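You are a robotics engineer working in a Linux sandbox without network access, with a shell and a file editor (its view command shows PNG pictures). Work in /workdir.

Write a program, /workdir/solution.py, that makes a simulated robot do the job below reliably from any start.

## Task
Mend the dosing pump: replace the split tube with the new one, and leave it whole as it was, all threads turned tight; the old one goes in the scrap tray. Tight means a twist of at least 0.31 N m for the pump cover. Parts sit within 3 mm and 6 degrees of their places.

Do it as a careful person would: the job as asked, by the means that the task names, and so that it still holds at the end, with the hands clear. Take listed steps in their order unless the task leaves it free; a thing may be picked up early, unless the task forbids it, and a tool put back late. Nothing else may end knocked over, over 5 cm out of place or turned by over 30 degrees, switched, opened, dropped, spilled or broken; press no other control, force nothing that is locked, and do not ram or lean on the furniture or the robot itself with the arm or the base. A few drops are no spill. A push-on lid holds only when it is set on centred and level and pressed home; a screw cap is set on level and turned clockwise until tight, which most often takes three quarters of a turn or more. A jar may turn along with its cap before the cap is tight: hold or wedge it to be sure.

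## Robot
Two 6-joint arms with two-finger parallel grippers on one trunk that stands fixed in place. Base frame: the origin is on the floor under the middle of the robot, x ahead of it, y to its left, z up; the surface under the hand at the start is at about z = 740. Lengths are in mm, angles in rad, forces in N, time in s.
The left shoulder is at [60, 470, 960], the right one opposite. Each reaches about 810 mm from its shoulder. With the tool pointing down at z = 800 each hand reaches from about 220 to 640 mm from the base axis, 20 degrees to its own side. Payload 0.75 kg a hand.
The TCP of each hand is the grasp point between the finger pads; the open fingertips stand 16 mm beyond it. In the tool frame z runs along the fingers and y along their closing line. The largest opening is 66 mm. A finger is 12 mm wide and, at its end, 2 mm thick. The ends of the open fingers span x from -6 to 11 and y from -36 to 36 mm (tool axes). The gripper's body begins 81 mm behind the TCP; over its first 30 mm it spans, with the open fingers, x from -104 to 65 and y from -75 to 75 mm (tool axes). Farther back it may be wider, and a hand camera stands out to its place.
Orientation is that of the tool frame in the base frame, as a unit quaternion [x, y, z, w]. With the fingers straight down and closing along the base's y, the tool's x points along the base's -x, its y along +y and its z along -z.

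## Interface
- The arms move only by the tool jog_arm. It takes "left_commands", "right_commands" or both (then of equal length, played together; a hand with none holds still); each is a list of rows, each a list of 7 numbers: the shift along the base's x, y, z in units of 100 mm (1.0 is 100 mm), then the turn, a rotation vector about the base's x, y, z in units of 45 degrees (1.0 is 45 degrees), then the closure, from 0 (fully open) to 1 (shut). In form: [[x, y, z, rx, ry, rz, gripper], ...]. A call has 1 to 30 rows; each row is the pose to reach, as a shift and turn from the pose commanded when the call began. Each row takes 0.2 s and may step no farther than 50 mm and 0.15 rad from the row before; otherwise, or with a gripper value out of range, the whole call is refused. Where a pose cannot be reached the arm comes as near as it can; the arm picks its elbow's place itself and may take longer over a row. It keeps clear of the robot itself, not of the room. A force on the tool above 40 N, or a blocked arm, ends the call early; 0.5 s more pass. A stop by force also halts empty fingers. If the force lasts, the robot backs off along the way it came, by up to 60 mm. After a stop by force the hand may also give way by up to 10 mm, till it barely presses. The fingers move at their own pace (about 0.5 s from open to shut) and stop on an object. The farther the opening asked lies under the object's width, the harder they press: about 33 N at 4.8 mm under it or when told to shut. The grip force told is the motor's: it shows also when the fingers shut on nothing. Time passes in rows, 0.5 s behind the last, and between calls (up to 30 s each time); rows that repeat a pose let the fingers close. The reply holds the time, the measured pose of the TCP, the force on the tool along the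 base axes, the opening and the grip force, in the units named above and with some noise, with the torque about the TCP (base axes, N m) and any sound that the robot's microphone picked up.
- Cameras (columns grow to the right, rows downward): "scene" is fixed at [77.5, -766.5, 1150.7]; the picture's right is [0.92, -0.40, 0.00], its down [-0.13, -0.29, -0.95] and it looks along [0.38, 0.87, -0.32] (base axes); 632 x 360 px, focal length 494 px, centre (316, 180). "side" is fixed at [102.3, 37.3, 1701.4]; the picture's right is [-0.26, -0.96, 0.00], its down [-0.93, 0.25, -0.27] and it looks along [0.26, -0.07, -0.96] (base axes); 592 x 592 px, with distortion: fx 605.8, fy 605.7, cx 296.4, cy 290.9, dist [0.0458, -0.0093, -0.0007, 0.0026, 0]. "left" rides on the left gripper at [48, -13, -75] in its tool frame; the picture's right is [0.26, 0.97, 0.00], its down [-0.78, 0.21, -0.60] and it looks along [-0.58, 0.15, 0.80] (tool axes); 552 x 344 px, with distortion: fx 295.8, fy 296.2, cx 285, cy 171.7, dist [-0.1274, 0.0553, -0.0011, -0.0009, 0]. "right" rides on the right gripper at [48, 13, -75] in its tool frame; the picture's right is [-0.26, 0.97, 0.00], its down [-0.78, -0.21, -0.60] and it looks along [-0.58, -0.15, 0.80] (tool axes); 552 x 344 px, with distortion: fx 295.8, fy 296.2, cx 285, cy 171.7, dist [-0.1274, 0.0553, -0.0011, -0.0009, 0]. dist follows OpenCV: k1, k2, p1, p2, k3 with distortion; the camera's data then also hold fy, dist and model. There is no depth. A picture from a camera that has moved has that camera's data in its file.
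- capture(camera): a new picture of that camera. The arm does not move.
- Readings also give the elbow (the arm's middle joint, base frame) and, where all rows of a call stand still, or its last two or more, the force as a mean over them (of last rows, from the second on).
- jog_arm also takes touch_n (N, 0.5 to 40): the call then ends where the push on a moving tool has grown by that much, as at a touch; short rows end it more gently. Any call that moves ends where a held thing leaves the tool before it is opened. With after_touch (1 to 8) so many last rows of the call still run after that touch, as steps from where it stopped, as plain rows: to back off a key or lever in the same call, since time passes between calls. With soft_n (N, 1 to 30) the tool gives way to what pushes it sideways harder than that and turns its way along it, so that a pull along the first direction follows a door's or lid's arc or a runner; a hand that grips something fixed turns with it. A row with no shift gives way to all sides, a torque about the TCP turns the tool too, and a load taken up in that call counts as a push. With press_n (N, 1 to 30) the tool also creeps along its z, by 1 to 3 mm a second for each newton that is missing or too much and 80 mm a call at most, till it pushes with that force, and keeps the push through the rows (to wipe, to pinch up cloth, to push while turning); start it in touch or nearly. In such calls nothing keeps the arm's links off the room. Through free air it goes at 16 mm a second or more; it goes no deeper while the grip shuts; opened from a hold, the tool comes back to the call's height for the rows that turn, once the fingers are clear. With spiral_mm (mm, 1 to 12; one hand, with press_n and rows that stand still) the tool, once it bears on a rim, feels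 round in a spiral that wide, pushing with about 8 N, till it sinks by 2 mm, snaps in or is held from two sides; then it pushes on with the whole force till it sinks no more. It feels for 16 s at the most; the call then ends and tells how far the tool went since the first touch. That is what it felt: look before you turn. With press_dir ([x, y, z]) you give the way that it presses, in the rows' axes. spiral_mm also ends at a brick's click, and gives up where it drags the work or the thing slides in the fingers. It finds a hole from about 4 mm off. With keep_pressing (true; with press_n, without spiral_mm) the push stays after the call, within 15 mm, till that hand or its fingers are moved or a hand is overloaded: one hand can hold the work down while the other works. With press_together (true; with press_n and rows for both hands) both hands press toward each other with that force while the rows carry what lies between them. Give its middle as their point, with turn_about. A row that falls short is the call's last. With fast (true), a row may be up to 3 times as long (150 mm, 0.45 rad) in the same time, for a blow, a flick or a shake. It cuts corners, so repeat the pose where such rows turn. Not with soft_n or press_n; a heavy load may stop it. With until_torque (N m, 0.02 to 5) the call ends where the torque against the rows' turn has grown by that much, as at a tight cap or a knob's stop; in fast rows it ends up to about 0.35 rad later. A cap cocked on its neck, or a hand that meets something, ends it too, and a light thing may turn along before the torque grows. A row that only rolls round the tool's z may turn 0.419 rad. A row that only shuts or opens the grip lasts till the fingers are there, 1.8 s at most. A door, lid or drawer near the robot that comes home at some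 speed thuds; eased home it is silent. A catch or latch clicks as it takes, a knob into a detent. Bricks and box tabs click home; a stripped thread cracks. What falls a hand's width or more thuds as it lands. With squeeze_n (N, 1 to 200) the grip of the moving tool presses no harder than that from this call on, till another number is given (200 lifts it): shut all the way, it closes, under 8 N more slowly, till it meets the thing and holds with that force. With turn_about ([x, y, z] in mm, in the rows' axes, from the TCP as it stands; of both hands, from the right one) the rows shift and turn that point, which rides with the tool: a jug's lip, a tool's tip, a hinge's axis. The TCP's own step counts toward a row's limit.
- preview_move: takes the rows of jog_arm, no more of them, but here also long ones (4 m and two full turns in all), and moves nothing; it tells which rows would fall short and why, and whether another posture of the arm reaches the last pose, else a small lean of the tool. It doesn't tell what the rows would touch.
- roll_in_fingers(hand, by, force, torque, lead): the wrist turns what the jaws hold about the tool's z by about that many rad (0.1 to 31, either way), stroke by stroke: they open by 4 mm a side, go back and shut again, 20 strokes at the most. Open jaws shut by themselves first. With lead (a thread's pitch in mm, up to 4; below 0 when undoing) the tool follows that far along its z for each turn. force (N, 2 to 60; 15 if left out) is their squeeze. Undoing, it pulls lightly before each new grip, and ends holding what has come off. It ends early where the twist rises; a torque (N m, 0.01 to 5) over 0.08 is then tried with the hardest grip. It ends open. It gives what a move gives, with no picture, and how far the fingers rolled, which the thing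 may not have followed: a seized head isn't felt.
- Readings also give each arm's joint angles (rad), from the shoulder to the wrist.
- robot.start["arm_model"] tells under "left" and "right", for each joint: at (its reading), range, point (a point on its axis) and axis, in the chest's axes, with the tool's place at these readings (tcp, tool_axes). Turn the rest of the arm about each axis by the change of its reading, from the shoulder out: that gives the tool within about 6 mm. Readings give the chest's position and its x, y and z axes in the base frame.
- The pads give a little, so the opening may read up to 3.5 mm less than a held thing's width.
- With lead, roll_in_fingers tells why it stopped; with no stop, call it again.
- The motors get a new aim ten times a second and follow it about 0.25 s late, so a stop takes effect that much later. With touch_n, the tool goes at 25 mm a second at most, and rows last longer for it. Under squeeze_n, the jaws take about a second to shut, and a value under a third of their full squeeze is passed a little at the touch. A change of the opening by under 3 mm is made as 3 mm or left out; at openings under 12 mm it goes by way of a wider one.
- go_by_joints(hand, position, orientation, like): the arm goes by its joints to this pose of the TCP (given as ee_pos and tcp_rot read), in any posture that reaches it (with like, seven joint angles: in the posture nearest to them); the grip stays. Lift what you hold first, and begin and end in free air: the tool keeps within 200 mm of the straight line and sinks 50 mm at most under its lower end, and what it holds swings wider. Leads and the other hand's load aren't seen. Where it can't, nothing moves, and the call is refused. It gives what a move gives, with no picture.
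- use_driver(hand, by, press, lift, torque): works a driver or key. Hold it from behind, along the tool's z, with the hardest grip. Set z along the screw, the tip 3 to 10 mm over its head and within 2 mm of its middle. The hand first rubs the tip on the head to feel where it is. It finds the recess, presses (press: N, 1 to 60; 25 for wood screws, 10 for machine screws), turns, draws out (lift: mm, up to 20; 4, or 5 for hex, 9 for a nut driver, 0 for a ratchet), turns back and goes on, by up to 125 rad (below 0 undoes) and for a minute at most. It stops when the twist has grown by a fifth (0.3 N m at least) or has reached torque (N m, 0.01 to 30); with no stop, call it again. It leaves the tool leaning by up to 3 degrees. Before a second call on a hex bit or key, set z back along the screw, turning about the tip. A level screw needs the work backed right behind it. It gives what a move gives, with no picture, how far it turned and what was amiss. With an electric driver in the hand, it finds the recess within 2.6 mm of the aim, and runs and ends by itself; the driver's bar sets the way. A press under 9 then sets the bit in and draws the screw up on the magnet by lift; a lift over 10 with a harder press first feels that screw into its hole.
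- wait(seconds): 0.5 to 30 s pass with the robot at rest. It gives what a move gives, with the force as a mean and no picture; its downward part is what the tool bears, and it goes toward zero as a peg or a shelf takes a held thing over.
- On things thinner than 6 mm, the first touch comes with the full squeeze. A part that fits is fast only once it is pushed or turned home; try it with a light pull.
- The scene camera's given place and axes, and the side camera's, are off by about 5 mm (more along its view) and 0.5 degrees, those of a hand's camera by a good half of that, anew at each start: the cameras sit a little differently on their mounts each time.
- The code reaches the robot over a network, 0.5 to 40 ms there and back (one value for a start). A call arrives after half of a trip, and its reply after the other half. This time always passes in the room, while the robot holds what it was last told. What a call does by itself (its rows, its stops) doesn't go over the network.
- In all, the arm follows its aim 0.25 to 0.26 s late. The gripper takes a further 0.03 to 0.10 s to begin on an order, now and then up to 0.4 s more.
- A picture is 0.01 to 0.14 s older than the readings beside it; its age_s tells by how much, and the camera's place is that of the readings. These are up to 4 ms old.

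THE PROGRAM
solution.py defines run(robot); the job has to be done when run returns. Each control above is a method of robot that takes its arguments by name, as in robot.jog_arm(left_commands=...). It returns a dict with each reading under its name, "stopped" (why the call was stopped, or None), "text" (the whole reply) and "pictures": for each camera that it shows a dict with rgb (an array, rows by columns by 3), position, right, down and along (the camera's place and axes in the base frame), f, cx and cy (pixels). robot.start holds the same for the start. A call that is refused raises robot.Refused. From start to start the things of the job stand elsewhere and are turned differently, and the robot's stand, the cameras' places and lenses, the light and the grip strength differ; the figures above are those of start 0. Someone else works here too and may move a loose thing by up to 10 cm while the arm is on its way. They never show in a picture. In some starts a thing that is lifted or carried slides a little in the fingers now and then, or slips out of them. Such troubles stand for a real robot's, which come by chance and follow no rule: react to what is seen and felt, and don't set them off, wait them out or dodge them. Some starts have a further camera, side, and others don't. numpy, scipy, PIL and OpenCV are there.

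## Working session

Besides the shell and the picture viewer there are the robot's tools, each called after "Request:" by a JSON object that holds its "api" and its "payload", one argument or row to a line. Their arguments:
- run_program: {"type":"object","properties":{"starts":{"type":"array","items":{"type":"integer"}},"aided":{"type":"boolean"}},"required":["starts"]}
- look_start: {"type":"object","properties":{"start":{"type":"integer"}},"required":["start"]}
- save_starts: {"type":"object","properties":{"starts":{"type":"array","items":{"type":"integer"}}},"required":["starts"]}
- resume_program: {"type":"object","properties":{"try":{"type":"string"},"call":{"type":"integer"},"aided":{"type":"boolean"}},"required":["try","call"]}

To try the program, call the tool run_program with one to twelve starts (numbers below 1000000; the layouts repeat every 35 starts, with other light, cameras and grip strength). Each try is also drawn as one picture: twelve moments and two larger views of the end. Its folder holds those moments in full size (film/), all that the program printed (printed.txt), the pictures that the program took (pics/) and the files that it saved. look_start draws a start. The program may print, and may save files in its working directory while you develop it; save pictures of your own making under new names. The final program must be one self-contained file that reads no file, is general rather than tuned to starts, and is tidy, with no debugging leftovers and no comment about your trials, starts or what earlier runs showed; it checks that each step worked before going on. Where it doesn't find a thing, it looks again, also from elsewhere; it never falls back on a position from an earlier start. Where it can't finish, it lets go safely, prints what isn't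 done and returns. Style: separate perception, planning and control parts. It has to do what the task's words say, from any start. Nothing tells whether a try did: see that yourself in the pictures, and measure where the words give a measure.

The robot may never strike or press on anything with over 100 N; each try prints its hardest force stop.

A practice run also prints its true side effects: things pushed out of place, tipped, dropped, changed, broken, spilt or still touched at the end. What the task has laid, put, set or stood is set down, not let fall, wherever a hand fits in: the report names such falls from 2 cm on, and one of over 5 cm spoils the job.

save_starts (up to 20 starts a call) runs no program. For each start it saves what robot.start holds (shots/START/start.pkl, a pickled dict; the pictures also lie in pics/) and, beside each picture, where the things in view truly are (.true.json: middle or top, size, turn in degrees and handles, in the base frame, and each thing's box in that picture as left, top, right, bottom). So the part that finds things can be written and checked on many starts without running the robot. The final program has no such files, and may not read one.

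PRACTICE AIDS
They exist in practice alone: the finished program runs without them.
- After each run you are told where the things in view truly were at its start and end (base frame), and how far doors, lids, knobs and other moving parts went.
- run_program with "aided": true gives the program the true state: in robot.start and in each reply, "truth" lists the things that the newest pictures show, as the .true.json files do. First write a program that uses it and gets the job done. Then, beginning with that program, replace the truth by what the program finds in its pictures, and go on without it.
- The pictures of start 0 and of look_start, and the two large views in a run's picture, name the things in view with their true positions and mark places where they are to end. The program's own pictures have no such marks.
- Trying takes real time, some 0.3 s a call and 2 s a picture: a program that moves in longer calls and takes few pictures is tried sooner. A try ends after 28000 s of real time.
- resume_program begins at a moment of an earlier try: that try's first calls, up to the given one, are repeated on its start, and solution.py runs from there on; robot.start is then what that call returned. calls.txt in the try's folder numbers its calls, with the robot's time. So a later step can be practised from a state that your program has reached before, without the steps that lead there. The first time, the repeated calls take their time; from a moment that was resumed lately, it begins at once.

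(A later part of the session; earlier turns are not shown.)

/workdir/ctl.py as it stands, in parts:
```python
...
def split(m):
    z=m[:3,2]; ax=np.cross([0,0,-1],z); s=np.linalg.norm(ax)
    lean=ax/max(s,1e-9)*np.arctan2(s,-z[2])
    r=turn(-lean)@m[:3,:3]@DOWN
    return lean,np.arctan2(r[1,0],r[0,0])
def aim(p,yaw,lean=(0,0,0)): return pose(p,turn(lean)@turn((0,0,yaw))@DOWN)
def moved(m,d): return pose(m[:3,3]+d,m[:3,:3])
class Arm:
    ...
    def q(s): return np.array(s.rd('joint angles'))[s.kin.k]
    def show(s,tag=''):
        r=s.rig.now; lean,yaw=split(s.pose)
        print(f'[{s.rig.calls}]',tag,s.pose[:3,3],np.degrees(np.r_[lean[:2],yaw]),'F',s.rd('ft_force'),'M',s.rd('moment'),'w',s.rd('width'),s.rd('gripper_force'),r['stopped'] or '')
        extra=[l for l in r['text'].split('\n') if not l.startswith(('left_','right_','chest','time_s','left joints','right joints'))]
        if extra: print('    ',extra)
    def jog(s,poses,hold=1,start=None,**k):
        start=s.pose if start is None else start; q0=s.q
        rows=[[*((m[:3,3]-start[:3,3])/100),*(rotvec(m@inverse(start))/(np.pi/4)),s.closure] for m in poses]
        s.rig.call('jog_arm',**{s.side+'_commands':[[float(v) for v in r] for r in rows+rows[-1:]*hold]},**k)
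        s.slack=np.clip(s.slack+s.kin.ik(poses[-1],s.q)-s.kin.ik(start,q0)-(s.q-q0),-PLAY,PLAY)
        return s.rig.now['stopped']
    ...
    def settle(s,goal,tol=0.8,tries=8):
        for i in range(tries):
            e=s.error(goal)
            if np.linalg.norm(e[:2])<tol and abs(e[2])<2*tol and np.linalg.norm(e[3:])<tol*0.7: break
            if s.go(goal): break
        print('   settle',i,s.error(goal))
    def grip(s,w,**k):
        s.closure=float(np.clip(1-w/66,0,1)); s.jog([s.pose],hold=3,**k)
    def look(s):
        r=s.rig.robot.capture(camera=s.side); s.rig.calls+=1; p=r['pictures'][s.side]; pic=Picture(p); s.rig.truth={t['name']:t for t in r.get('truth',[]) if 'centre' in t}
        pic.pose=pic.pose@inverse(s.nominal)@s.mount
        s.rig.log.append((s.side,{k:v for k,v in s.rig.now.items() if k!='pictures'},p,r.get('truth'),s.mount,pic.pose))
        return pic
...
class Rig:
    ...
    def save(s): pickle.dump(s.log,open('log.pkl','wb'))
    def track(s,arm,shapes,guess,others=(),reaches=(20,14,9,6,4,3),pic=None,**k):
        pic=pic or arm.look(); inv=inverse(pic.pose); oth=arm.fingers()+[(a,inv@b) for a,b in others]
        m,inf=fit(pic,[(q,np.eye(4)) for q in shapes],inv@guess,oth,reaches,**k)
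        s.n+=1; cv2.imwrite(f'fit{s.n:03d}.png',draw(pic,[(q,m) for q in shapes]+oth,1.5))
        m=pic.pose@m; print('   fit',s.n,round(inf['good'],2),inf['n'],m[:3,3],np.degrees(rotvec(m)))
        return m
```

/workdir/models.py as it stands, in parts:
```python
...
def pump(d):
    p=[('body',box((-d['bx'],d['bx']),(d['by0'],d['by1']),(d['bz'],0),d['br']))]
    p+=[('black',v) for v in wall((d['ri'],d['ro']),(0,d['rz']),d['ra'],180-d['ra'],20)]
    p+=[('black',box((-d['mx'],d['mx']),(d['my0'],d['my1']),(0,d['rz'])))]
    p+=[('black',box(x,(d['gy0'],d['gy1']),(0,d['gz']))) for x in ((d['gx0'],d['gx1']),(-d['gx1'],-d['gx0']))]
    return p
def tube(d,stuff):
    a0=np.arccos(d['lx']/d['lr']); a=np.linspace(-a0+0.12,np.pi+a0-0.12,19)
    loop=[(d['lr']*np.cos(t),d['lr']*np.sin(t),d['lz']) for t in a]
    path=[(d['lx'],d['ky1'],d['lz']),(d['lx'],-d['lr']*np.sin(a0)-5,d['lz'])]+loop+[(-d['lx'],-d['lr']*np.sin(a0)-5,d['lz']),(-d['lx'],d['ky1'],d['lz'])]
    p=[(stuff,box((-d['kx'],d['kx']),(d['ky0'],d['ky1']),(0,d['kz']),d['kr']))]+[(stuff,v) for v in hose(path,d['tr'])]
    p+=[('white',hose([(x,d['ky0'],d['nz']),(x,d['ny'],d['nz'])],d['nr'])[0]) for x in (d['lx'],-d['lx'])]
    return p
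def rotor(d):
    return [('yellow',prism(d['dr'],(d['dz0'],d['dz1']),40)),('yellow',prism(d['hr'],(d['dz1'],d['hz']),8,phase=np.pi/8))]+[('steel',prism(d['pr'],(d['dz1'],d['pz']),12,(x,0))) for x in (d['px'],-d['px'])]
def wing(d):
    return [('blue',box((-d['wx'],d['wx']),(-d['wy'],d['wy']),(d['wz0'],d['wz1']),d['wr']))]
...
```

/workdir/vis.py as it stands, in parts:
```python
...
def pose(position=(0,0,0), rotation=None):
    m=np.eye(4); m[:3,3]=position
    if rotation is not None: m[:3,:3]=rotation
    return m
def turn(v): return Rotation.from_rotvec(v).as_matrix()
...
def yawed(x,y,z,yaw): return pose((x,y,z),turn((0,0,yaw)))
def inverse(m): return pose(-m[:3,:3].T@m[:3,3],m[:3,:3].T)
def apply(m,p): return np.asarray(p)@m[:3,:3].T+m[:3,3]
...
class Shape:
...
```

```bash
cd /workdir; cat models.py kin.py ctl.py build.sh exp/e1.py
```

```text
from vis import *
D=dict(bx=65,by0=-87.5,by1=57.5,bz=-58,br=4,ri=36,ro=42,rz=28,ra=-40,mx=10,my0=-42,my1=-36,gx0=31.5,gx1=36,gy0=-82,gy1=-60,gz=10,
 kx=30,ky0=-78,ky1=-64,kz=34,kr=1.5,lr=29.5,lx=21,lz=8,tr=5,nz=8,nr=3.2,ny=-92,
 dr=31,dz0=17,dz1=21,hr=10.8,hz=38,px=17,pr=3,pz=21.5,wx=30,wy=6,wz0=46,wz1=68,wr=2.5,cr=47.5,cz0=21,
 ftx0=-5,ftx1=5,fty=2,ftz=16,fbx0=-10,fbx1=12,fby=25,fby2=25)
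def pump(d):
    p=[('body',box((-d['bx'],d['bx']),(d['by0'],d['by1']),(d['bz'],0),d['br']))]
    p+=[('black',v) for v in wall((d['ri'],d['ro']),(0,d['rz']),d['ra'],180-d['ra'],20)]
    p+=[('black',box((-d['mx'],d['mx']),(d['my0'],d['my1']),(0,d['rz'])))]
    p+=[('black',box(x,(d['gy0'],d['gy1']),(0,d['gz']))) for x in ((d['gx0'],d['gx1']),(-d['gx1'],-d['gx0']))]
    return p
def tube(d,stuff):
    a0=np.arccos(d['lx']/d['lr']); a=np.linspace(-a0+0.12,np.pi+a0-0.12,19)
    loop=[(d['lr']*np.cos(t),d['lr']*np.sin(t),d['lz']) for t in a]
    path=[(d['lx'],d['ky1'],d['lz']),(d['lx'],-d['lr']*np.sin(a0)-5,d['lz'])]+loop+[(-d['lx'],-d['lr']*np.sin(a0)-5,d['lz']),(-d['lx'],d['ky1'],d['lz'])]
    p=[(stuff,box((-d['kx'],d['kx']),(d['ky0'],d['ky1']),(0,d['kz']),d['kr']))]+[(stuff,v) for v in hose(path,d['tr'])]
    p+=[('white',hose([(x,d['ky0'],d['nz']),(x,d['ny'],d['nz'])],d['nr'])[0]) for x in (d['lx'],-d['lx'])]
    return p
def rotor(d):
    return [('yellow',prism(d['dr'],(d['dz0'],d['dz1']),40)),('yellow',prism(d['hr'],(d['dz1'],d['hz']),8,phase=np.pi/8))]+[('steel',prism(d['pr'],(d['dz1'],d['pz']),12,(x,0))) for x in (d['px'],-d['px'])]
def wing(d):
    return [('blue',box((-d['wx'],d['wx']),(-d['wy'],d['wy']),(d['wz0'],d['wz1']),d['wr']))]
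def finger(d,side):
    z=-40
    blade=np.array([(d['ftx0'],0,d['ftz']),(d['ftx1'],0,d['ftz']),(d['ftx0'],d['fty'],d['ftz']),(d['ftx1'],d['fty'],d['ftz']),(d['fbx0'],0,z),(d['fbx1'],0,z),(d['fbx0'],d['fby2'],z),(d['fbx1'],d['fby'],z)],float)
    return [('finger',blade*(1,side,1))]
def mount(h):
    s=1 if h=='left' else -1
    x=unit((s*0.256,0.9667,0)); z=np.array((-0.577,s*0.1527,0.8025)); z=unit(z-x*(x@z))
    return pose((48.6,-12.6,-74.9) if h=='left' else (49.45,12.25,-74.6),np.column_stack([x,np.cross(z,x),z]))
def blade(side):
    return [('finger',np.array([(-0.85,0.06,16.1),(9.1,0.06,16.1),(-0.85,1.92,16.1),(9.1,1.92,16.1),(-21.05,5.63,-40),(20.25,13.6,-40),(-21.05,25,-40),(20.25,26.45,-40)])*(1,side,1))]
KN=np.array([(x,y,z) for x,z in ((14,-30),(21,-37),(28,-45),(30,-52),(27,-60),(20,-72),(-10,-72),(-10,-36)) for y in (9,25)]+[(-25,6,-42),(-25,8,-72),(8,5.5,-40)],float)
BL={s:Shape(blade(s)) for s in (1,-1)}; KNs={s:Shape([('finger',KN*(1,s,1))]) for s in (1,-1)}
def hand(m,w): return [(q[s],m@pose((0,s*w/2,0))) for s in (1,-1) for q in (BL,KNs)]
def calib(pic,h,w=66):
    m=inverse(mount(h))
    kn=[(KNs[s],m@pose((0,s*w/2,0))) for s in (1,-1)]
    for rs in ((30,24,18,12),(8,5,3,3)):
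        kn=[(KNs[s],m@pose((0,s*w/2,0))) for s in (1,-1)]
        m,inf=fit(pic,[(BL[s],pose((0,s*w/2,0))) for s in (1,-1)],m,kn,rs,(4,0.006),hand=True)
    return inverse(m),inf
from vis import *
class Kin:
    def __init__(s,start,h):
        m=start['arm_model'][h]; k=[i for i,a in enumerate(m['axis']) if np.any(a)]; s.k=k
        s.at=np.array(m['at'])[k]; s.point=np.array(m['point'])[k]+start['chest position']; s.axis=unit(np.array(m['axis'])[k]); s.range=np.array(m['range'])[k]
        u,_,vt=np.linalg.svd(np.array(m['tool_axes']).T); s.tool=pose(np.array(m['tcp'])+start['chest position'],u@vt)
    def fk(s,q):
        m=np.eye(4); A=[];P=[]
        for p,a,d in zip(s.point,s.axis,q-s.at):
            A.append(m[:3,:3]@a); P.append(apply(m,p)); R=turn(a*d); m=m@pose(p-R@p,R)
        m=m@s.tool; A=np.array(A)
        return m,np.vstack([np.cross(A,m[:3,3]-np.array(P)).T,A.T])
    def ik(s,T,q):
        q=q.copy()
        for i in range(30):
            m,J=s.fk(q); e=np.r_[T[:3,3]-m[:3,3],rotvec(T@inverse(m))*200]; J=J*np.repeat([1,200],3)[:,None]
            q+=np.linalg.solve(J.T@J+np.eye(6)*4,J.T@e)
        return q
def toolpose(r,h): return pose(r[h+'_ee_pos'],Rotation.from_quat(r[h+'_tcp_rot']).as_matrix())
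DOWN=np.diag([-1.,1,-1]); WRIST=199.7
PLAY=np.array([3.5,12,7,1.5,1.5,5])/1000
def wrap(a): return (a+np.pi)%(2*np.pi)-np.pi
def split(m):
    z=m[:3,2]; ax=np.cross([0,0,-1],z); s=np.linalg.norm(ax)
    lean=ax/max(s,1e-9)*np.arctan2(s,-z[2])
    r=turn(-lean)@m[:3,:3]@DOWN
    return lean,np.arctan2(r[1,0],r[0,0])
def aim(p,yaw,lean=(0,0,0)): return pose(p,turn(lean)@turn((0,0,yaw))@DOWN)
def moved(m,d): return pose(m[:3,3]+d,m[:3,:3])
class Arm:
    def __init__(s,rig,side):
        s.rig=rig; s.side=side; s.kin=Kin(rig.now,side); s.closure=0; s.slack=np.zeros(6); s.shoulder=s.kin.point[1]
        pic=Picture(rig.now['pictures'][side]); s.nominal=inverse(s.pose)@pic.pose; s.mount=s.nominal
        if not rig.resumed: s.mount,inf=calib(pic,side); print('calib',side,inf['good'],s.mount[:3,3])
    def rd(s,k): return s.rig.now[s.side+'_'+k]
    @property
    def pose(s): return toolpose(s.rig.now,s.side)
    @property
    def q(s): return np.array(s.rd('joint angles'))[s.kin.k]
    def show(s,tag=''):
        r=s.rig.now; lean,yaw=split(s.pose)
        print(f'[{s.rig.calls}]',tag,s.pose[:3,3],np.degrees(np.r_[lean[:2],yaw]),'F',s.rd('ft_force'),'M',s.rd('moment'),'w',s.rd('width'),s.rd('gripper_force'),r['stopped'] or '')
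        extra=[l for l in r['text'].split('\n') if not l.startswith(('left_','right_','chest','time_s','left joints','right joints'))]
        if extra: print('    ',extra)
    def jog(s,poses,hold=1,start=None,**k):
        start=s.pose if start is None else start; q0=s.q
        rows=[[*((m[:3,3]-start[:3,3])/100),*(rotvec(m@inverse(start))/(np.pi/4)),s.closure] for m in poses]
        s.rig.call('jog_arm',**{s.side+'_commands':[[float(v) for v in r] for r in rows+rows[-1:]*hold]},**k)
        s.slack=np.clip(s.slack+s.kin.ik(poses[-1],s.q)-s.kin.ik(start,q0)-(s.q-q0),-PLAY,PLAY)
        return s.rig.now['stopped']
    def yaw(s,m):
        d=m[:3,3]-WRIST*m[:3,2]-s.shoulder; h=np.arctan2(d[1],d[0]); return h+wrap(split(m)[1]-h)
    def path(s,a,b,step=30,angle=0.12):
        wa,wb=[m[:3,3]-WRIST*m[:3,2] for m in (a,b)]; la,lb=split(a)[0],split(b)[0]; ya,yb=s.yaw(a),s.yaw(b)
        n=int(np.ceil(max(1,np.linalg.norm(b[:3,3]-a[:3,3])/step,(np.linalg.norm(lb-la)+abs(yb-ya))/angle)))
        out=[]
        for t in np.arange(1,n+1)/n:
            m=aim((0,0,0),ya+t*(yb-ya),la+t*(lb-la)); m[:3,3]=wa+t*(wb-wa)+WRIST*m[:3,2]; out.append(m)
        return out
    def biased(s,goal):
        q=s.q; qg=s.kin.ik(goal,s.kin.ik(s.pose,q)); e=qg-s.kin.ik(s.pose,q)
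        push=np.where(np.abs(e)>0.0009,np.sign(e)*PLAY-s.slack,0)
        return s.kin.fk(qg+push)[0]
    def go(s,goal,step=30,angle=0.12,**k):
        p=s.path(s.pose,s.biased(goal),step,angle); start=s.pose
        for i in range(0,len(p),24):
            stop=s.jog(p[i:i+24],start=start,**k); start=p[i:i+24][-1]
            if stop: return stop
    def error(s,goal): return np.r_[goal[:3,3]-s.pose[:3,3],np.degrees(rotvec(goal@inverse(s.pose)))]
    def settle(s,goal,tol=0.8,tries=8):
        for i in range(tries):
            e=s.error(goal)
            if np.linalg.norm(e[:2])<tol and abs(e[2])<2*tol and np.linalg.norm(e[3:])<tol*0.7: break
            if s.go(goal): break
        print('   settle',i,s.error(goal))
    def grip(s,w,**k):
        s.closure=float(np.clip(1-w/66,0,1)); s.jog([s.pose],hold=3,**k)
    def look(s):
        r=s.rig.robot.capture(camera=s.side); s.rig.calls+=1; p=r['pictures'][s.side]; pic=Picture(p); s.rig.truth={t['name']:t for t in r.get('truth',[]) if 'centre' in t}
        pic.pose=pic.pose@inverse(s.nominal)@s.mount
        s.rig.log.append((s.side,{k:v for k,v in s.rig.now.items() if k!='pictures'},p,r.get('truth'),s.mount,pic.pose))
        return pic
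    def fingers(s): return hand(inverse(s.mount),s.rd('width'))
class Rig:
    def __init__(s,robot):
        s.robot=robot; s.now=robot.start; s.calls=0; s.log=[]; s.resumed=False; s.n=0
        s.truth={t['name']:t for t in robot.start.get('truth',[]) if 'centre' in t}
    def call(s,name,**k): s.now=getattr(s.robot,name)(**k); s.calls+=1
    def save(s): pickle.dump(s.log,open('log.pkl','wb'))
    def track(s,arm,shapes,guess,others=(),reaches=(20,14,9,6,4,3),pic=None,**k):
        pic=pic or arm.look(); inv=inverse(pic.pose); oth=arm.fingers()+[(a,inv@b) for a,b in others]
        m,inf=fit(pic,[(q,np.eye(4)) for q in shapes],inv@guess,oth,reaches,**k)
        s.n+=1; cv2.imwrite(f'fit{s.n:03d}.png',draw(pic,[(q,m) for q in shapes]+oth,1.5))
        m=pic.pose@m; print('   fit',s.n,round(inf['good'],2),inf['n'],m[:3,3],np.degrees(rotvec(m)))
        return m
#!/bin/bash
( echo "import pickle"; cat vis.py models.py kin.py ctl.py "$1" | grep -v '^from \(vis\|models\|kin\) import' ) > solution.py; python3 -m py_compile solution.py
def run(robot):
    rig=Rig(robot)
    try: go(rig)
    finally: rig.save()
def go(rig):
    A=Arm(rig,'right'); B=Arm(rig,'left'); d=D
    t=rig.truth['pump rotor']; W=yawed(*t['centre'][:2],805,np.radians(t['yaw']))
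    S=[Shape(pump(d)),Shape(tube(d,'brown')),Shape(rotor(d)),Shape(wing(d))]
    B.go(aim((300,330,1050),0))
    A.go(W@aim((50,0,150),np.pi)); W=rig.track(A,S,W,reaches=(30,20,14,9,6,4,3))
    A.settle(W@aim((20,0,110),np.pi)); W=rig.track(A,S,W)
    A.settle(W@aim((0,0,95),np.pi)); W=rig.track(A,S,W)
    A.grip(40)
    A.settle(W@aim((0,0,80),np.pi)); W=rig.track(A,S,W)
    A.settle(W@aim((0,0,66),np.pi)); W=rig.track(A,S,W)
    A.show('pre'); A.grip(0); A.show('gripped'); W2=rig.track(A,S,W)
    for i in range(28):
        p=A.pose; ax=W[:3,2]
        A.jog([pose(p[:3,3],turn(ax*0.07*k)@p[:3,:3]) for k in (1,2)]); A.show(f'turn {i}')
        if i%4==3: A.look(); print({k:(v['centre'],v['yaw'],v['tilt']) for k,v in rig.truth.items() if 'pump' in k})
        if A.q[5]<-2.85: break
```

```bash
cd /workdir; cat runs/007_start0/printed.txt; ls runs/007_start0 runs/007_start0/pics; cat runs/007_start0/calls.txt | cut -c1-200 | head -80
```

```text
calib right 0.9655172413793104 [ 46.44  10.5  -74.16]
calib left 0.9930795847750865 [ 51.65 -12.93 -76.57]
   fit 1 0.61 604 [371.58  -8.67 809.51] [  2.32   1.04 -92.51]
   settle 4 [-0.34  0.21 -1.52  0.1  -0.08  0.06]
   fit 2 0.62 612 [369.85  -8.77 809.9 ] [  1.86   0.57 -92.63]
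   settle 7 [-0.55 -0.48  0.46 -0.4   0.33 -0.05]
   fit 3 0.61 601 [368.65  -9.29 809.17] [  2.3    0.94 -92.4 ]
   settle 5 [ 0.08 -0.13 -0.49  0.11  0.11  0.02]
   fit 4 0.56 600 [368.43  -9.14 809.17] [  1.79   0.4  -92.52]
   settle 1 [ 0.08 -0.21  0.34 -0.32 -0.14 -0.26]
   fit 5 0.53 617 [368.35  -9.41 808.78] [  1.71   0.34 -92.43]
[25] pre [367.3 -10.5 874.8] [ 1.69 -0.76 87.73] F [1.1, -0.8, 3.0] M [-0.13, 0.08, 0.1] w 40.0 0.1 
[26] gripped [367.7 -10.2 874.5] [ 1.68 -1.09 87.41] F [3.7, 3.7, 4.7] M [-0.07, 0.28, 0.23] w 11.0 33.0 
   fit 6 0.5 538 [368.36  -9.23 808.7 ] [  1.53   0.16 -92.51]
[28] turn 0 [367.7 -10.6 874.5] [ 1.89 -0.83 93.65] F [6.3, 9.6, 8.1] M [-0.34, 0.25, -0.74] w 11.2 32.8 
[29] turn 1 [367.7 -10.6 874.6] [  1.87  -0.79 101.7 ] F [-2.8, -4.6, 4.0] M [0.15, 0.01, -0.64] w 11.2 33.3 
[30] turn 2 [367.9 -10.9 874.5] [  1.99  -0.54 110.62] F [-6.4, -10.2, 2.2] M [0.32, -0.19, -0.36] w 11.2 33.4 
[31] turn 3 [368.  -10.9 874.5] [  1.75  -0.64 118.92] F [-5.3, -7.8, 2.0] M [0.03, -0.13, -0.18] w 11.2 33.9 
{'dosing pump': ([355.0, -15.0, 789.0], -91.0, 0), 'pump rotor': ([370.0, -15.0, 825.0], -91.0, 0), 'pump cover': ([370.0, -15.0, 850.0], -62.0, 0), 'pump leaflet': ([710.0, -104.0, 873.0], -96.0, 0)}
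[33] turn 4 [368.  -10.9 874.6] [  1.85  -0.66 127.02] F [-3.3, -6.8, 3.3] M [0.04, 0.0, -0.18] w 11.0 33.0 
[34] turn 5 [368.1 -10.9 874.7] [  1.89  -0.54 134.82] F [-5.6, -8.5, 2.6] M [0.06, -0.07, -0.21] w 11.0 33.2 
[35] turn 6 [368.2 -10.8 874.8] [  1.92  -0.4  142.91] F [-4.1, -7.1, 2.0] M [-0.05, -0.05, -0.2] w 11.0 33.3 
[36] turn 7 [368.3 -10.7 874.9] [  1.56   0.07 151.04] F [-6.0, -9.4, 0.8] M [0.19, -0.29, -0.18] w 11.0 32.8 
{'dosing pump': ([355.0, -15.0, 789.0], -91.0, 0), 'pump rotor': ([370.0, -15.0, 825.0], -91.0, 0), 'pump cover': ([370.0, -15.0, 850.0], -29.0, 0), 'pump leaflet': ([710.0, -104.0, 873.0], -96.0, 0)}
[38] turn 8 [368.4 -10.7 875. ] [  1.64   0.05 159.02] F [-4.0, -7.1, 1.9] M [-0.1, -0.13, -0.19] w 11.0 32.9 
[39] turn 9 [368.4 -10.6 875.2] [  1.62   0.04 166.67] F [-5.3, -8.3, 1.4] M [-0.08, -0.22, -0.18] w 11.0 33.1 
[40] turn 10 [368.4 -10.5 875.3] [  1.61   0.04 174.84] F [-5.3, -8.4, 2.1] M [-0.01, -0.21, -0.16] w 11.0 33.2 
[41] turn 11 [368.5 -10.3 875.3] [   1.25    0.26 -177.02] F [-5.9, -7.4, 1.1] M [0.07, -0.31, -0.15] w 11.0 32.9 
{'dosing pump': ([355.0, -15.0, 789.0], -91.0, 0), 'pump rotor': ([370.0, -15.0, 825.0], -91.0, 0), 'pump cover': ([370.0, -15.0, 851.0], 4.0, 0), 'pump leaflet': ([710.0, -104.0, 873.0], -96.0, 0)}
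[43] turn 12 [368.5 -10.2 875.4] [   1.23    0.35 -169.21] F [1.6, 1.8, 5.0] M [-0.23, -0.13, -0.2] w 11.0 32.7 
[44] turn 13 [368.4 -10.1 875.5] [   1.07    0.53 -161.  ] F [-5.4, -7.9, 0.3] M [0.29, -0.39, -0.2] w 11.0 32.8 
[45] turn 14 [368.4 -10.1 875.6] [   0.98    0.35 -153.04] F [-6.0, -8.4, 2.3] M [0.09, -0.31, -0.14] w 11.0 32.9 
[46] turn 15 [368.4  -9.7 875.6] [   0.77    0.6  -144.98] F [-3.2, -5.3, 4.6] M [0.0, -0.19, -0.19] w 11.0 33.1 
{'dosing pump': ([355.0, -15.0, 789.0], -91.0, 0), 'pump rotor': ([370.0, -15.0, 825.0], -91.0, 0), 'pump cover': ([370.0, -15.0, 851.0], 36.0, 0), 'pump leaflet': ([710.0, -104.0, 873.0], -96.0, 0)}
[48] turn 16 [368.3  -9.6 875.7] [   0.66    0.51 -137.04] F [2.9, 5.1, 6.7] M [-0.16, 0.31, -0.18] w 11.0 32.5 
runs/007_start0:
calls.txt
film
film.png
fit001.png
fit002.png
fit003.png
fit004.png
fit005.png
fit006.png
log.pkl
pics
printed.txt
solution.py

runs/007_start0/pics:
000_left.json
000_left.png
000_right.json
000_right.png
000_scene.json
000_scene.png
000_side.json
000_side.png
004_right.json
004_right.png
009_right.json
009_right.png
019_right.json
019_right.png
027_right.json
027_right.png
029_right.json
029_right.png
031_right.json
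031_right.png
037_right.json
037_right.png
043_right.json
043_right.png
049_right.json
049_right.png
055_right.json
055_right.png
1 2.3 s jog_arm
2 5.9 s jog_arm
3 5.9 s capture
4 7.3 s jog_arm
5 8.3 s jog_arm
6 9.3 s jog_arm
7 10.2 s jog_arm
8 10.2 s capture
9 11.6 s jog_arm
10 12.6 s jog_arm
11 13.5 s jog_arm
12 14.5 s jog_arm
13 15.4 s jog_arm
14 16.4 s jog_arm
15 17.4 s jog_arm
16 17.4 s capture
17 19.1 s jog_arm
18 20.1 s jog_arm
19 21.0 s jog_arm
20 22.0 s jog_arm
21 22.9 s jog_arm
22 23.9 s jog_arm
23 23.9 s capture
24 25.1 s jog_arm
25 25.1 s capture
26 26.9 s jog_arm
27 26.9 s capture
28 28.3 s jog_arm
29 29.5 s jog_arm
30 30.6 s jog_arm
31 31.8 s jog_arm
32 31.8 s capture
33 32.9 s jog_arm
34 34.1 s jog_arm
35 35.2 s jog_arm
36 36.4 s jog_arm
37 36.4 s capture
38 37.5 s jog_arm
39 38.7 s jog_arm
40 39.8 s jog_arm
41 41.0 s jog_arm
42 41.0 s capture
43 42.1 s jog_arm
44 43.3 s jog_arm
45 44.4 s jog_arm
46 45.6 s jog_arm
47 45.6 s capture
48 46.7 s jog_arm
```

```bash
cd /workdir; cat mont.py; ls shots/0 shots/0/pics; python3 mont.py v/m.png 4 0.65 shots/{0,1,2,3,15,23,28,34}/pics/000_side.png; python3 -c "
import json
for t in json.load(open('shots/0/pics/000_side.true.json')) if isinstance(json.load(open('shots/0/pics/000_side.true.json')),list) else json.load(open('shots/0/pics/000_side.true.json')).items(): print(t)
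" | cut -c1-1500
```

```text
import sys, cv2, numpy as np
def montage(ims, cols, w=None):
    h=max(i.shape[0] for i in ims); ww=max(i.shape[1] for i in ims)
    rows=(len(ims)+cols-1)//cols
    M=np.zeros((rows*h,cols*ww,3),np.uint8)
    for k,i in enumerate(ims):
        r,c=divmod(k,cols); M[r*h:r*h+i.shape[0],c*ww:c*ww+i.shape[1]]=i
    return M
if __name__=='__main__':
    out=sys.argv[1]; cols=int(sys.argv[2]); sc=float(sys.argv[3])
    ims=[]
    for f in sys.argv[4:]:
        i=cv2.imread(f)
        if i is None: continue
        i=cv2.resize(i,None,fx=sc,fy=sc,interpolation=cv2.INTER_CUBIC if sc>1 else cv2.INTER_AREA)
        cv2.putText(i,'/'.join(f.split('/')[-3:]).replace('pics/','')[-28:],(3,14),cv2.FONT_HERSHEY_SIMPLEX,0.45,(0,255,255),1)
        ims.append(i)
    cv2.imwrite(out,montage(ims,cols))
shots/0:
pics
start.pkl

shots/0/pics:
000_left.json
000_left.png
000_left.true.json
000_right.json
000_right.png
000_right.true.json
000_scene.json
000_scene.png
000_scene.true.json
000_side.json
000_side.png
000_side.true.json
('time_s', 0.0)
('things', [{'name': 'dosing pump', 'centre': [355.0, -15.0, 789.0], 'size': [130.0, 145.0, 88.0], 'yaw': -91.0, 'tilt': 0, 'foot_top_z': [745.0, 833.0], 'box': [239, 233, 342, 345]}, {'name': 'new tube', 'centre': [329.0, 113.0, 760.0], 'size': [76.0, 129.0, 34.0], 'yaw': -88.0, 'tilt': 0, 'foot_top_z': [743.0, 777.0], 'box': [192, 292, 244, 371]}, {'name': 'pump rotor', 'centre': [370.0, -15.0, 825.0], 'size': [64.0, 64.0, 36.0], 'yaw': -91.0, 'tilt': 0, 'foot_top_z': [807.0, 843.0], 'box': [266, 252, 309, 293]}, {'name': 'pump cover', 'centre': [370.0, -15.0, 849.0], 'size': [95.0, 93.0, 47.0], 'yaw': -91.0, 'tilt': 0, 'foot_top_z': [826.0, 873.0], 'box': [255, 236, 319, 301]}, {'name': 'split tube', 'centre': [342.0,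 -14.0, 822.0], 'size': [76.0, 129.0, 34.0], 'yaw': -91.0, 'tilt': 0, 'foot_top_z': [805.0, 839.0], 'box': [265, 260, 319, 334]}, {'name': 'scrap tray', 'top': [397.0, -193.0, 749.0], 'size': [109.0, 204.0], 'yaw': -88.0}, {'name': 'service tray', 'centre': [402.0, -45.0, 748.0], 'size': [440.0, 290.0, 16.0], 'yaw': -88.0, 'tilt': 0, 'foot_top_z': [740.0, 756.0], 'box': [152, 151, 456, 385]}, {'name': 'scrap tray', 'centre': [397.0, -193.0, 760.0], 'size': [115.0, 210.0, 30.0], 'yaw': -88.0, 'tilt': 0, 'foot_top_z': [745.0, 775.0], 'box': [336, 175, 444, 310]}])
```

View /workdir/v/m.png

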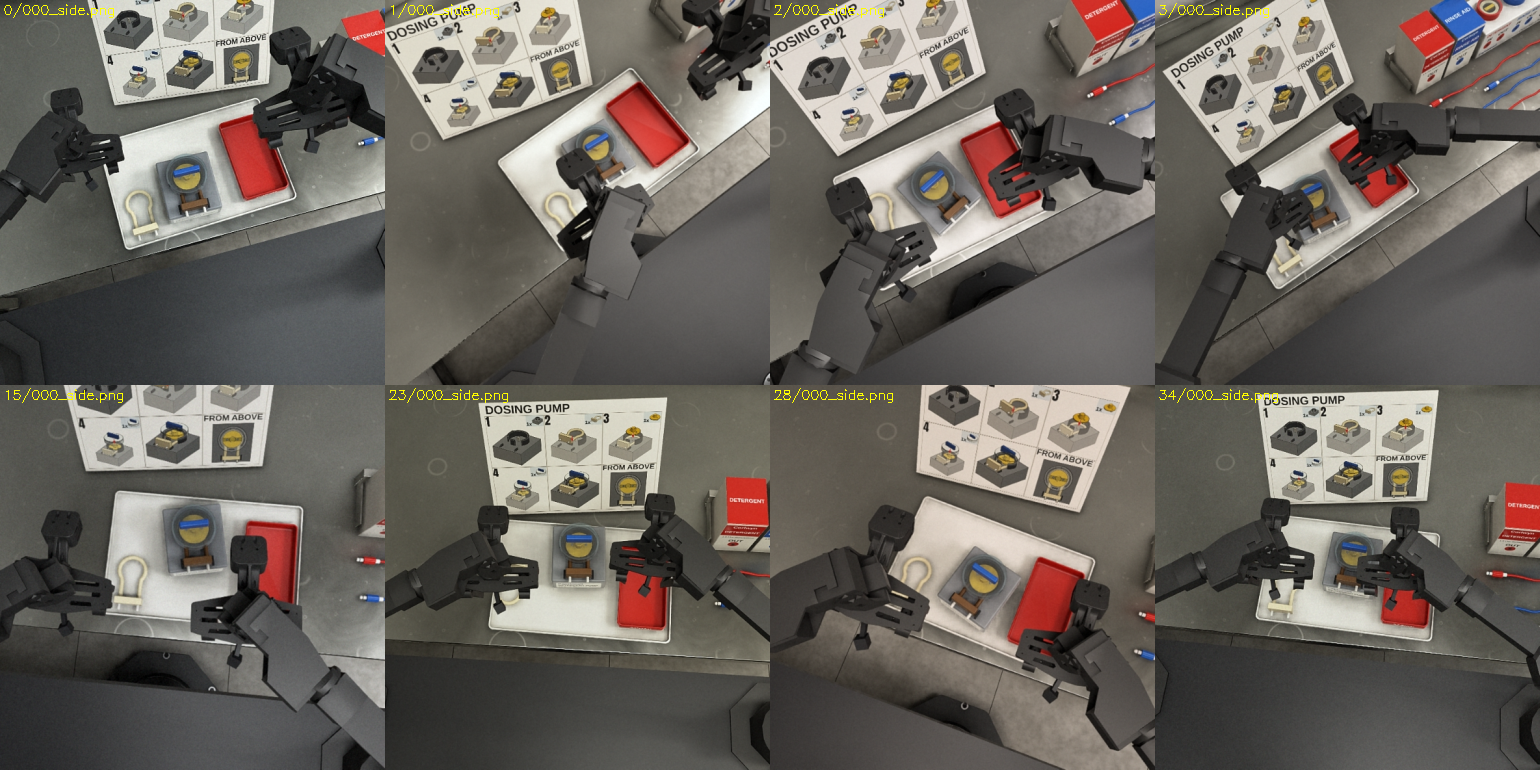

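```bash
cd /workdir; cat > lay.py <<'E'
import json,glob,numpy as np
from vis import *
def things(s):
    T={}
    for f in glob.glob(f'shots/{s}/pics/*.true.json'):
        for t in json.load(open(f))['things']:
            if 'centre' in t: T[t['name']]=t
    return T
if __name__=='__main__':
  for s in range(35):
    T=things(s); tr=T['service tray']; W=yawed(*tr['centre'],np.radians(tr['yaw']+90)); I=inverse(W)
    o=f"{s:2d} tray {tr['centre'][0]:.0f},{tr['centre'][1]:4.0f},{tr['yaw']+90:3.0f} |"
    for n in ['pump rotor','new tube','scrap tray','pump leaflet']:
        if n in T:
            p=apply(I,T[n]['centre']); o+=f" {n.split()[-1]} {p[0]:4.0f},{p[1]:4.0f},{T[n]['yaw']-tr['yaw']:4.0f}"
    p=T['pump rotor']['centre']; o+=f" | L {np.hypot(p[0]-60,p[1]-470):.0f} R {np.hypot(p[0]-60,p[1]+470):.0f}"
    for n,k in(('new tube',1),('scrap tray',-1)):
        if n in T: p=T[n]['centre']; o+=f" {np.hypot(p[0]-60,p[1]-470*k):.0f}"
    print(o)
  print(T['pump leaflet'],list(T))
E
python3 lay.py; python3 -c "
import pickle
for s in (0,1,5,23,28):
    d=pickle.load(open(f'shots/{s}/start.pkl','rb')); print(d['chest position'],d['arm_model']['left']['point'][1],d['arm_model']['right']['point'][1])
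print(d['arm_model']['left']['range'])"
cat > exp/e2.py <<'E'
def run(robot):
    rig=Rig(robot)
    try: go(rig)
    finally: rig.save()
def tr(rig): print('   T',{k:(v['centre'],v['yaw'],v['tilt']) for k,v in rig.truth.items() if k in('pump cover','pump rotor','dosing pump','split tube','new tube')})
def go(rig):
    A=Arm(rig,'right'); B=Arm(rig,'left'); d=D
    t=rig.truth['pump rotor']; W=yawed(*t['centre'][:2],805,np.radians(t['yaw']))
    S=[Shape(pump(d)),Shape(tube(d,'brown')),Shape(rotor(d)),Shape(wing(d))]
    B.go(aim((300,330,1050),0))
    A.go(W@aim((-50,0,150),0)); W=rig.track(A,S,W,reaches=(30,20,14,9,6,4,3))
    A.settle(W@aim((-10,0,100),0)); W=rig.track(A,S,W)
    A.grip(40)
    A.settle(W@aim((0,0,80),0)); W=rig.track(A,S,W)
    A.settle(W@aim((0,0,66),0)); W=rig.track(A,S,W)
    A.show('pre'); A.grip(0); A.show('gripped'); W2=rig.track(A,S,W)
    c=W[:3,3]
    for i in range(28):
        p=A.pose; ax=W[:3,2]
        n=int(min(5,(A.q[5]+2.95)/0.14))
        if n<1: break
        A.jog([pose(p[:3,3]+ax*0.14*k*3/6.28,turn(ax*0.14*k)@p[:3,:3]) for k in range(1,n+1)]); A.show(f'turn {i}')
        A.look(); tr(rig)
    for i in range(4):
        A.jog([moved(A.pose,(0,0,4))],hold=2); A.show('lift'); A.look(); tr(rig)
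E
./build.sh exp/e2.py
```

```text
 0 tray 402, -45,  2 | rotor  -31,  31,  -3 tube  -67, 160,   0 tray  -10,-148,   0 | L 576 R 551 447 436
 1 tray 440, -24,  0 | rotor    8,   9,  -5 tube  -67, 160,   0 tray  -11,-148,   0 | L 621 R 598 458 474
 2 tray 441,  22, -1 | rotor   11,  10,  17 tube    9, 153, -11 tray  -10,-148,   0 | L 588 R 637 491 504
 3 tray 443, -15,  2 | rotor  -14,  30,  -8 tube  -66, 160,   0 tray  -10,-148,   0 leaflet  312, -59,   5 | L 586 R 608 451 487
 4 tray 465,  61, -3 | rotor    5,  20,   2 tube  -66, 160,   0 tray  -11,-149,   0 | L 566 R 687 425 544
 5 tray 404,  78, -5 | rotor  -32,  15,  13 tube  -68, 160,   0 tray   -9,-148,   0 leaflet  308,  65,  10 | L 488 R 647 368 514
 6 tray 456, -45, -3 | rotor  -32,  23, -14 tube  -66, 161,   0 tray  -10,-148,   0 | L 611 R 579 488 469
 7 tray 410,  41, -3 | rotor  -22,   9,  -6 tube   62, 160, -14 tray   -9,-148,   0 | L 532 R 616 500 493
 8 tray 413,  10,  0 | rotor   55,  38,   5 tube  -67, 160,   0 tray  -10,-148,   0 leaflet  320,   9,  -3 | L 587 R 659 414 477
 9 tray 451,  34,  3 | rotor  -26,  28,   0 tube  -66, 161,   0 tray  -11,-148,   0 | L 548 R 644 422 527
10 tray 417,  46,  1 | rotor   27,   3,  -1 tube  -67, 159,   0 tray   -9,-149,   0 leaflet  298,  -8,   8 | L 570 R 646 391 508
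11 tray 396, -35,  2 | rotor  -29,  40,   2 tube  -67, 160,   0 tray  -10,-148,   0 leaflet  325, 135, -15 | L 557 R 564 435 438
12 tray 454, -37, -4 | rotor  -17,  15, -10 tube  -66, 160,   0 tray  -12,-148,   0 leaflet  275, 100,   2 | L 620 R 587 482 469
13 tray 403,  10,  0 | rotor    2,  18, -11 tube   64, 164,  -6 tray  -11,-147,   0 | L 561 R 606 503 470
14 tray 412, -21,  4 | rotor   34,  42,   1 tube  -67, 160,   0 tray  -10,-149,   0 leaflet  318,  -6,   1 | L 589 R 624 434 462
15 tray 465,-107,  0 | rotor   50,  27,  12 tube  -68, 159,   0 tray  -10,-148,   0 | L 714 R 599 537 450
16 tray 449, 129, -1 | rotor   24,  31,  -6 tube  -67, 161,   0 tray  -11,-148,   0 leaflet  288, -40,   5 | L 517 R 754 371 587
17 tray 449,   5,  2 | rotor  -28,  27,  15 tube  -67, 159,   0 tray  -11,-149,   0 | L 568 R 617 441 503
18 tray 451,   6, -3 | rotor  -16,  26,  23 tube  -66, 160,   0 tray  -11,-148,   0 | L 576 R 628 449 497
19 tray 408,  22, -3 | rotor  -23,  29,   2 tube  -67, 161,   0 tray  -11,-148,   0 leaflet  272, 101,   4 | L 531 R 616 406 477
20 tray 403,-124, -2 | rotor  -20,  26,  -3 tube  -66, 161,   0 tray  -11,-147,   0 leaflet  301,  45,  -6 | L 653 R 494 516 383
21 tray 406,  -3, -2 | rotor   -4,   7,   8 tube  -67, 161,   0 tray  -11,-147,   0 | L 578 R 584 421 460
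22 tray 405, -17,  4 | rotor  -20,  34,   5 tube   38, 170,   9 tray  -11,-149,   0 leaflet  306,  13,  -4 | L 557 R 584 487 459
23 tray 403, -40, -1 | rotor   64,  16,   4 tube  -18, 179, 173 tray  -10,-147,   0 | L 641 R 603 466 435
24 tray 422,  76, -1 | rotor  -13,   1,  -6 tube   21, 168, 154 tray   -9,-148,   0 leaflet  280,  53,  -2 | L 526 R 649 447 530
25 tray 411, -48,  2 | rotor   -3,  28, -11 tube  -68, 159,   0 tray   -9,-149,   0 | L 600 R 568 455 442
26 tray 402,  56,  3 | rotor  -17,  16,   8 tube  -40, 181,   0 tray  -10,-148,   0 leaflet  294,  87,   2 | L 514 R 631 376 508
27 tray 406,  93,  0 | rotor   46,  -5,   3 tube   16, 168, -14 tray  -11,-148,   0 leaflet  318,  39,  11 | L 547 R 682 418 533
28 tray 504,  45, -3 | rotor  -18,   3, -14 tube  -67, 160,   0 tray   -9,-148,   0 | L 599 R 671 466 564
29 tray 520,  13,  1 | rotor  -34,  30,  -1 tube  -66, 160,   0 tray  -11,-148,   0 | L 603 R 665 492 563
30 tray 454, -83,  1 | rotor  -10,  29,  -3 tube  -68, 159,   0 tray   -9,-149,   0 | L 649 R 565 510 455
31 tray 407,  12, -3 | rotor   16,  19,  -7 tube  -66, 160,   0 tray  -10,-148,   0 | L 571 R 618 413 470
32 tray 404, -23,  3 | rotor   30,  27,  -2 tube  -68, 159,   0 tray   -9,-149,   0 leaflet  281,  -6,   0 | L 595 R 605 431 454
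33 tray 400, 110, -1 | rotor   10,  14,  11 tube  -69, 160,   0 tray   -9,-148,   0 leaflet  311, -17,  -8 | L 492 R 689 339 542
34 tray 403,  -9, -2 | rotor   34,  -6,  -3 tube  -69, 160,   0 tray   -9,-148,   0 | L 615 R 590 423 454
[-0.0, 0.0, 960.0] [60.0, 470.0, 0.0] [60.0, -470.0, 0.0]
[0.0, -0.0, 960.0] [60.0, 470.0, 0.0] [60.0, -470.0, 0.0]
[-0.0, -0.0, 959.9] [60.0, 470.0, 0.0] [60.0, -470.0, 0.0]
[-0.1, 0.1, 960.0] [60.0, 470.0, 0.0] [60.0, -470.0, 0.0]
[-0.0, -0.0, 960.0] [60.0, 470.0, 0.0] [60.0, -470.0, 0.0]
[[-3.05433, 3.05433], [-1.81514, 1.22173], [0.0, 0.0], [0.03491, 3.10669], [-3.05433, 3.05433], [-1.8326, 2.19911], [-3.05433, 3.05433]]Traceback (most recent call last):
  File "/workdir/lay.py", line 20, in <module>
    print(T['pump leaflet'],list(T))
          ~^^^^^^^^^^^^^^^^
KeyError: 'pump leaflet'
```

Request:
{"api": "run_program", "payload": {
  "starts": [0],
  "aided": true
}}

```text
start 0: the program ran to its end; ended at 42 s after 46 calls; force stops 0; side effects: pump cover is still touched; picture: runs/008_start0/film.png
truly, at the start (base frame, mm): dosing pump middle [355.0, -15.0, 789.0], turned -91.0 degrees; new tube middle [329.0, 113.0, 760.0], turned -88.0 degrees; pump rotor middle [370.0, -15.0, 825.0], turned -91.0 degrees; pump cover middle [370.0, -15.0, 849.0], turned -91.0 degrees; split tube middle [342.0, -14.0, 822.0], turned -91.0 degrees; scrap tray top [397.0, -193.0, 749.0], turned -88.0 degrees; service tray middle [402.0, -45.0, 748.0], turned -88.0 degrees; scrap tray middle [397.0, -193.0, 760.0], turned -88.0 degrees
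truly, at the end (base frame, mm): dosing pump middle [353.0, -21.0, 791.0], turned -90.0 degrees; new tube middle [329.0, 113.0, 760.0], turned -88.0 degrees; pump rotor middle [367.0, -21.0, 828.0], turned -90.0 degrees; pump cover middle [366.0, -20.0, 856.0], turned -138.0 degrees; split tube middle [340.0, -21.0, 824.0], turned -90.0 degrees; scrap tray top [398.0, -193.0, 749.0], turned -88.0 degrees; service tray middle [402.0, -45.0, 748.0], turned -88.0 degrees; scrap tray middle [398.0, -193.0, 760.0], turned -88.0 degrees; pump leaflet middle [710.0, -104.0, 873.0], turned -96.0 degrees
47.84] F [-4.7, -4.8, -3.6] M [0.32, -0.45, -0.19] w 11.5 33.1 
   T {'dosing pump': ([353.0, -17.0, 789.0], -88.0, 0), 'new tube': ([329.0, 113.0, 760.0], -88.0, 0), 'pump rotor': ([368.0, -17.0, 825.0], -88.0, 0), 'pump cover': ([368.0, -17.0, 852.0], 150.0, 0), 'split tube': ([341.0, -17.0, 822.0], -88.0, 0)}
[35] turn 6 [366.7 -11.1 878. ] [  -1.57   -0.57 -172.09] F [6.0, 11.4, 1.2] M [-0.13, 0.11, -0.12] w 11.2 33.4 
   T {'dosing pump': ([353.0, -17.0, 789.0], -88.0, 0), 'new tube': ([329.0, 113.0, 760.0], -88.0, 0), 'pump rotor': ([368.0, -17.0, 825.0], -88.0, 0), 'pump cover': ([368.0, -17.0, 853.0], -170.0, 0), 'split tube': ([341.0, -17.0, 822.0], -88.0, 0)}
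[37] turn 7 [366.7 -11.1 878.4] [  -0.23   -0.69 -140.01] F [6.6, 12.2, 1.8] M [-0.23, 0.08, -0.14] w 11.0 33.1 
   T {'dosing pump': ([353.0, -17.0, 789.0], -88.0, 0), 'new tube': ([329.0, 113.0, 760.0], -88.0, 0), 'pump rotor': ([368.0, -17.0, 825.0], -88.0, 0), 'pump cover': ([368.0, -17.0, 853.0], -139.0, 0), 'split tube': ([341.0, -17.0, 822.0], -88.0, 0)}
[39] lift [366.7 -11.1 878.5] [  -0.23   -0.69 -140.01] F [1.1, 3.6, -3.1] M [0.21, -0.14, -0.13] w 11.0 32.7 
   T {'dosing pump': ([353.0, -17.0, 789.0], -88.0, 0), 'new tube': ([329.0, 113.0, 760.0], -88.0, 0), 'pump rotor': ([368.0, -17.0, 825.0], -88.0, 0), 'pump cover': ([368.0, -17.0, 853.0], -139.0, 0), 'split tube': ([341.0, -17.0, 822.0], -88.0, 0)}
[41] lift [366.6 -11.4 878.7] [  -0.23   -0.69 -140.01] F [-3.7, -4.4, -10.0] M [0.45, -0.23, -0.15] w 11.0 32.5 
   T {'dosing pump': ([353.0, -17.0, 789.0], -88.0, 0), 'new tube': ([329.0, 113.0, 760.0], -88.0, 0), 'pump rotor': ([368.0, -17.0, 825.0], -88.0, 0), 'pump cover': ([368.0, -17.0, 853.0], -139.0, 0), 'split tube': ([341.0, -17.0, 822.0], -88.0, 0)}
[43] lift [365.1 -13.4 878.7] [  -0.75   -0.27 -140.12] F [-7.1, -11.1, -14.3] M [0.5, -0.2, -0.18] w 11.0 32.8 
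   T {'dosing pump': ([352.0, -19.0, 789.0], -90.0, 0), 'new tube': ([329.0, 113.0, 760.0], -88.0, 0), 'pump rotor': ([367.0, -19.0, 825.0], -90.0, 0), 'pump cover': ([367.0, -19.0, 853.0], -139.0, 0), 'split tube': ([339.0, -19.0, 822.0], -90.0, 0)}
[45] lift [364.4 -14.7 881.3] [  -1.34   -0.   -139.87] F [-11.5, -15.8, -15.6] M [0.25, -0.25, -0.08] w 11.0 33.4 
   T {'dosing pump': ([353.0, -21.0, 791.0], -90.0, 2), 'new tube': ([329.0, 113.0, 760.0], -88.0, 0), 'pump rotor': ([367.0, -21.0, 828.0], -90.0, 2), 'pump cover': ([366.0, -20.0, 856.0], -138.0, 2), 'split tube': ([340.0, -21.0, 824.0], -90.0, 1)}
```

```bash
cd /workdir; cut -c1-230 runs/008_start0/printed.txt | grep -v '^   T' | head -40; grep -o "'pump cover': ([^)]*)" runs/008_start0/printed.txt; python3 mont.py v/m.png 3 0.62 runs/008_start0/fit00*.png runs/008_start0/fit005.png
```

```text
calib right 0.9655172413793104 [ 46.44  10.5  -74.16]
calib left 0.9930795847750865 [ 51.65 -12.93 -76.57]
   fit 1 0.48 629 [367.19  -4.12 811.2 ] [  4.28   4.56 -91.47]
   settle 6 [-0.26  0.26 -0.81 -0.23  0.18  0.09]
   fit 2 0.54 679 [367.95  -7.21 809.16] [  1.21   1.37 -92.35]
   settle 2 [-0.16 -0.19 -0.17  0.09  0.01  0.07]
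   fit 3 0.51 637 [367.92  -7.5  808.56] [  1.2    1.13 -92.42]
   settle 5 [ 0.24  0.3  -0.27  0.02 -0.04  0.  ]
   fit 4 0.44 679 [368.04  -7.75 808.67] [  1.25   1.11 -92.46]
[20] pre [367.6  -9.5 874.8] [  1.46  -0.03 -92.43] F [8.9, 14.1, -0.7] M [0.0, 0.0, -0.13] w 40.0 0.0 
[21] gripped [367.8  -9.7 874.9] [  1.62  -0.2  -92.43] F [9.2, 16.0, 0.5] M [-0.3, 0.02, -0.13] w 11.0 33.4 
   fit 5 0.47 586 [368.05  -8.02 808.73] [  1.06   0.96 -92.42]
[23] turn 0 [366.6 -11.5 875.3] [  1.89   1.49 -52.72] F [-9.5, -12.5, -3.5] M [0.12, -0.37, -0.2] w 11.0 32.6 
[25] turn 1 [366.7 -11.6 875.6] [  0.9    2.9  -12.63] F [-11.2, -13.9, -3.3] M [0.22, -0.54, -0.17] w 11.0 32.9 
[27] turn 2 [366.8 -11.7 875.9] [-0.48  3.42 27.43] F [-11.8, -13.3, -3.7] M [0.09, -0.26, -0.19] w 11.0 33.2 
[29] turn 3 [366.6 -11.8 876.4] [-2.2   3.08 67.57] F [-12.6, -16.8, -2.1] M [0.2, -0.47, -0.19] w 11.0 33.5 
[31] turn 4 [366.9 -11.5 876.8] [ -3.05   1.65 107.82] F [7.2, 14.4, 0.9] M [-0.33, -0.25, -0.19] w 11.2 33.1 
[33] turn 5 [366.7 -11.2 877.6] [ -2.8    0.21 147.84] F [-4.7, -4.8, -3.6] M [0.32, -0.45, -0.19] w 11.5 33.1 
[35] turn 6 [366.7 -11.1 878. ] [  -1.57   -0.57 -172.09] F [6.0, 11.4, 1.2] M [-0.13, 0.11, -0.12] w 11.2 33.4 
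[37] turn 7 [366.7 -11.1 878.4] [  -0.23   -0.69 -140.01] F [6.6, 12.2, 1.8] M [-0.23, 0.08, -0.14] w 11.0 33.1 
[39] lift [366.7 -11.1 878.5] [  -0.23   -0.69 -140.01] F [1.1, 3.6, -3.1] M [0.21, -0.14, -0.13] w 11.0 32.7 
[41] lift [366.6 -11.4 878.7] [  -0.23   -0.69 -140.01] F [-3.7, -4.4, -10.0] M [0.45, -0.23, -0.15] w 11.0 32.5 
[43] lift [365.1 -13.4 878.7] [  -0.75   -0.27 -140.12] F [-7.1, -11.1, -14.3] M [0.5, -0.2, -0.18] w 11.0 32.8 
[45] lift [364.4 -14.7 881.3] [  -1.34   -0.   -139.87] F [-11.5, -15.8, -15.6] M [0.25, -0.25, -0.08] w 11.0 33.4 
'pump cover': ([368.0, -16.0, 850.0], -52.0, 0)
'pump cover': ([368.0, -16.0, 850.0], -11.0, 0)
'pump cover': ([368.0, -16.0, 851.0], 29.0, 0)
'pump cover': ([368.0, -17.0, 851.0], 69.0, 0)
'pump cover': ([368.0, -17.0, 852.0], 109.0, 0)
'pump cover': ([368.0, -17.0, 852.0], 150.0, 0)
'pump cover': ([368.0, -17.0, 853.0], -170.0, 0)
'pump cover': ([368.0, -17.0, 853.0], -139.0, 0)
'pump cover': ([368.0, -17.0, 853.0], -139.0, 0)
'pump cover': ([368.0, -17.0, 853.0], -139.0, 0)
'pump cover': ([367.0, -19.0, 853.0], -139.0, 0)
'pump cover': ([366.0, -20.0, 856.0], -138.0, 2)
```

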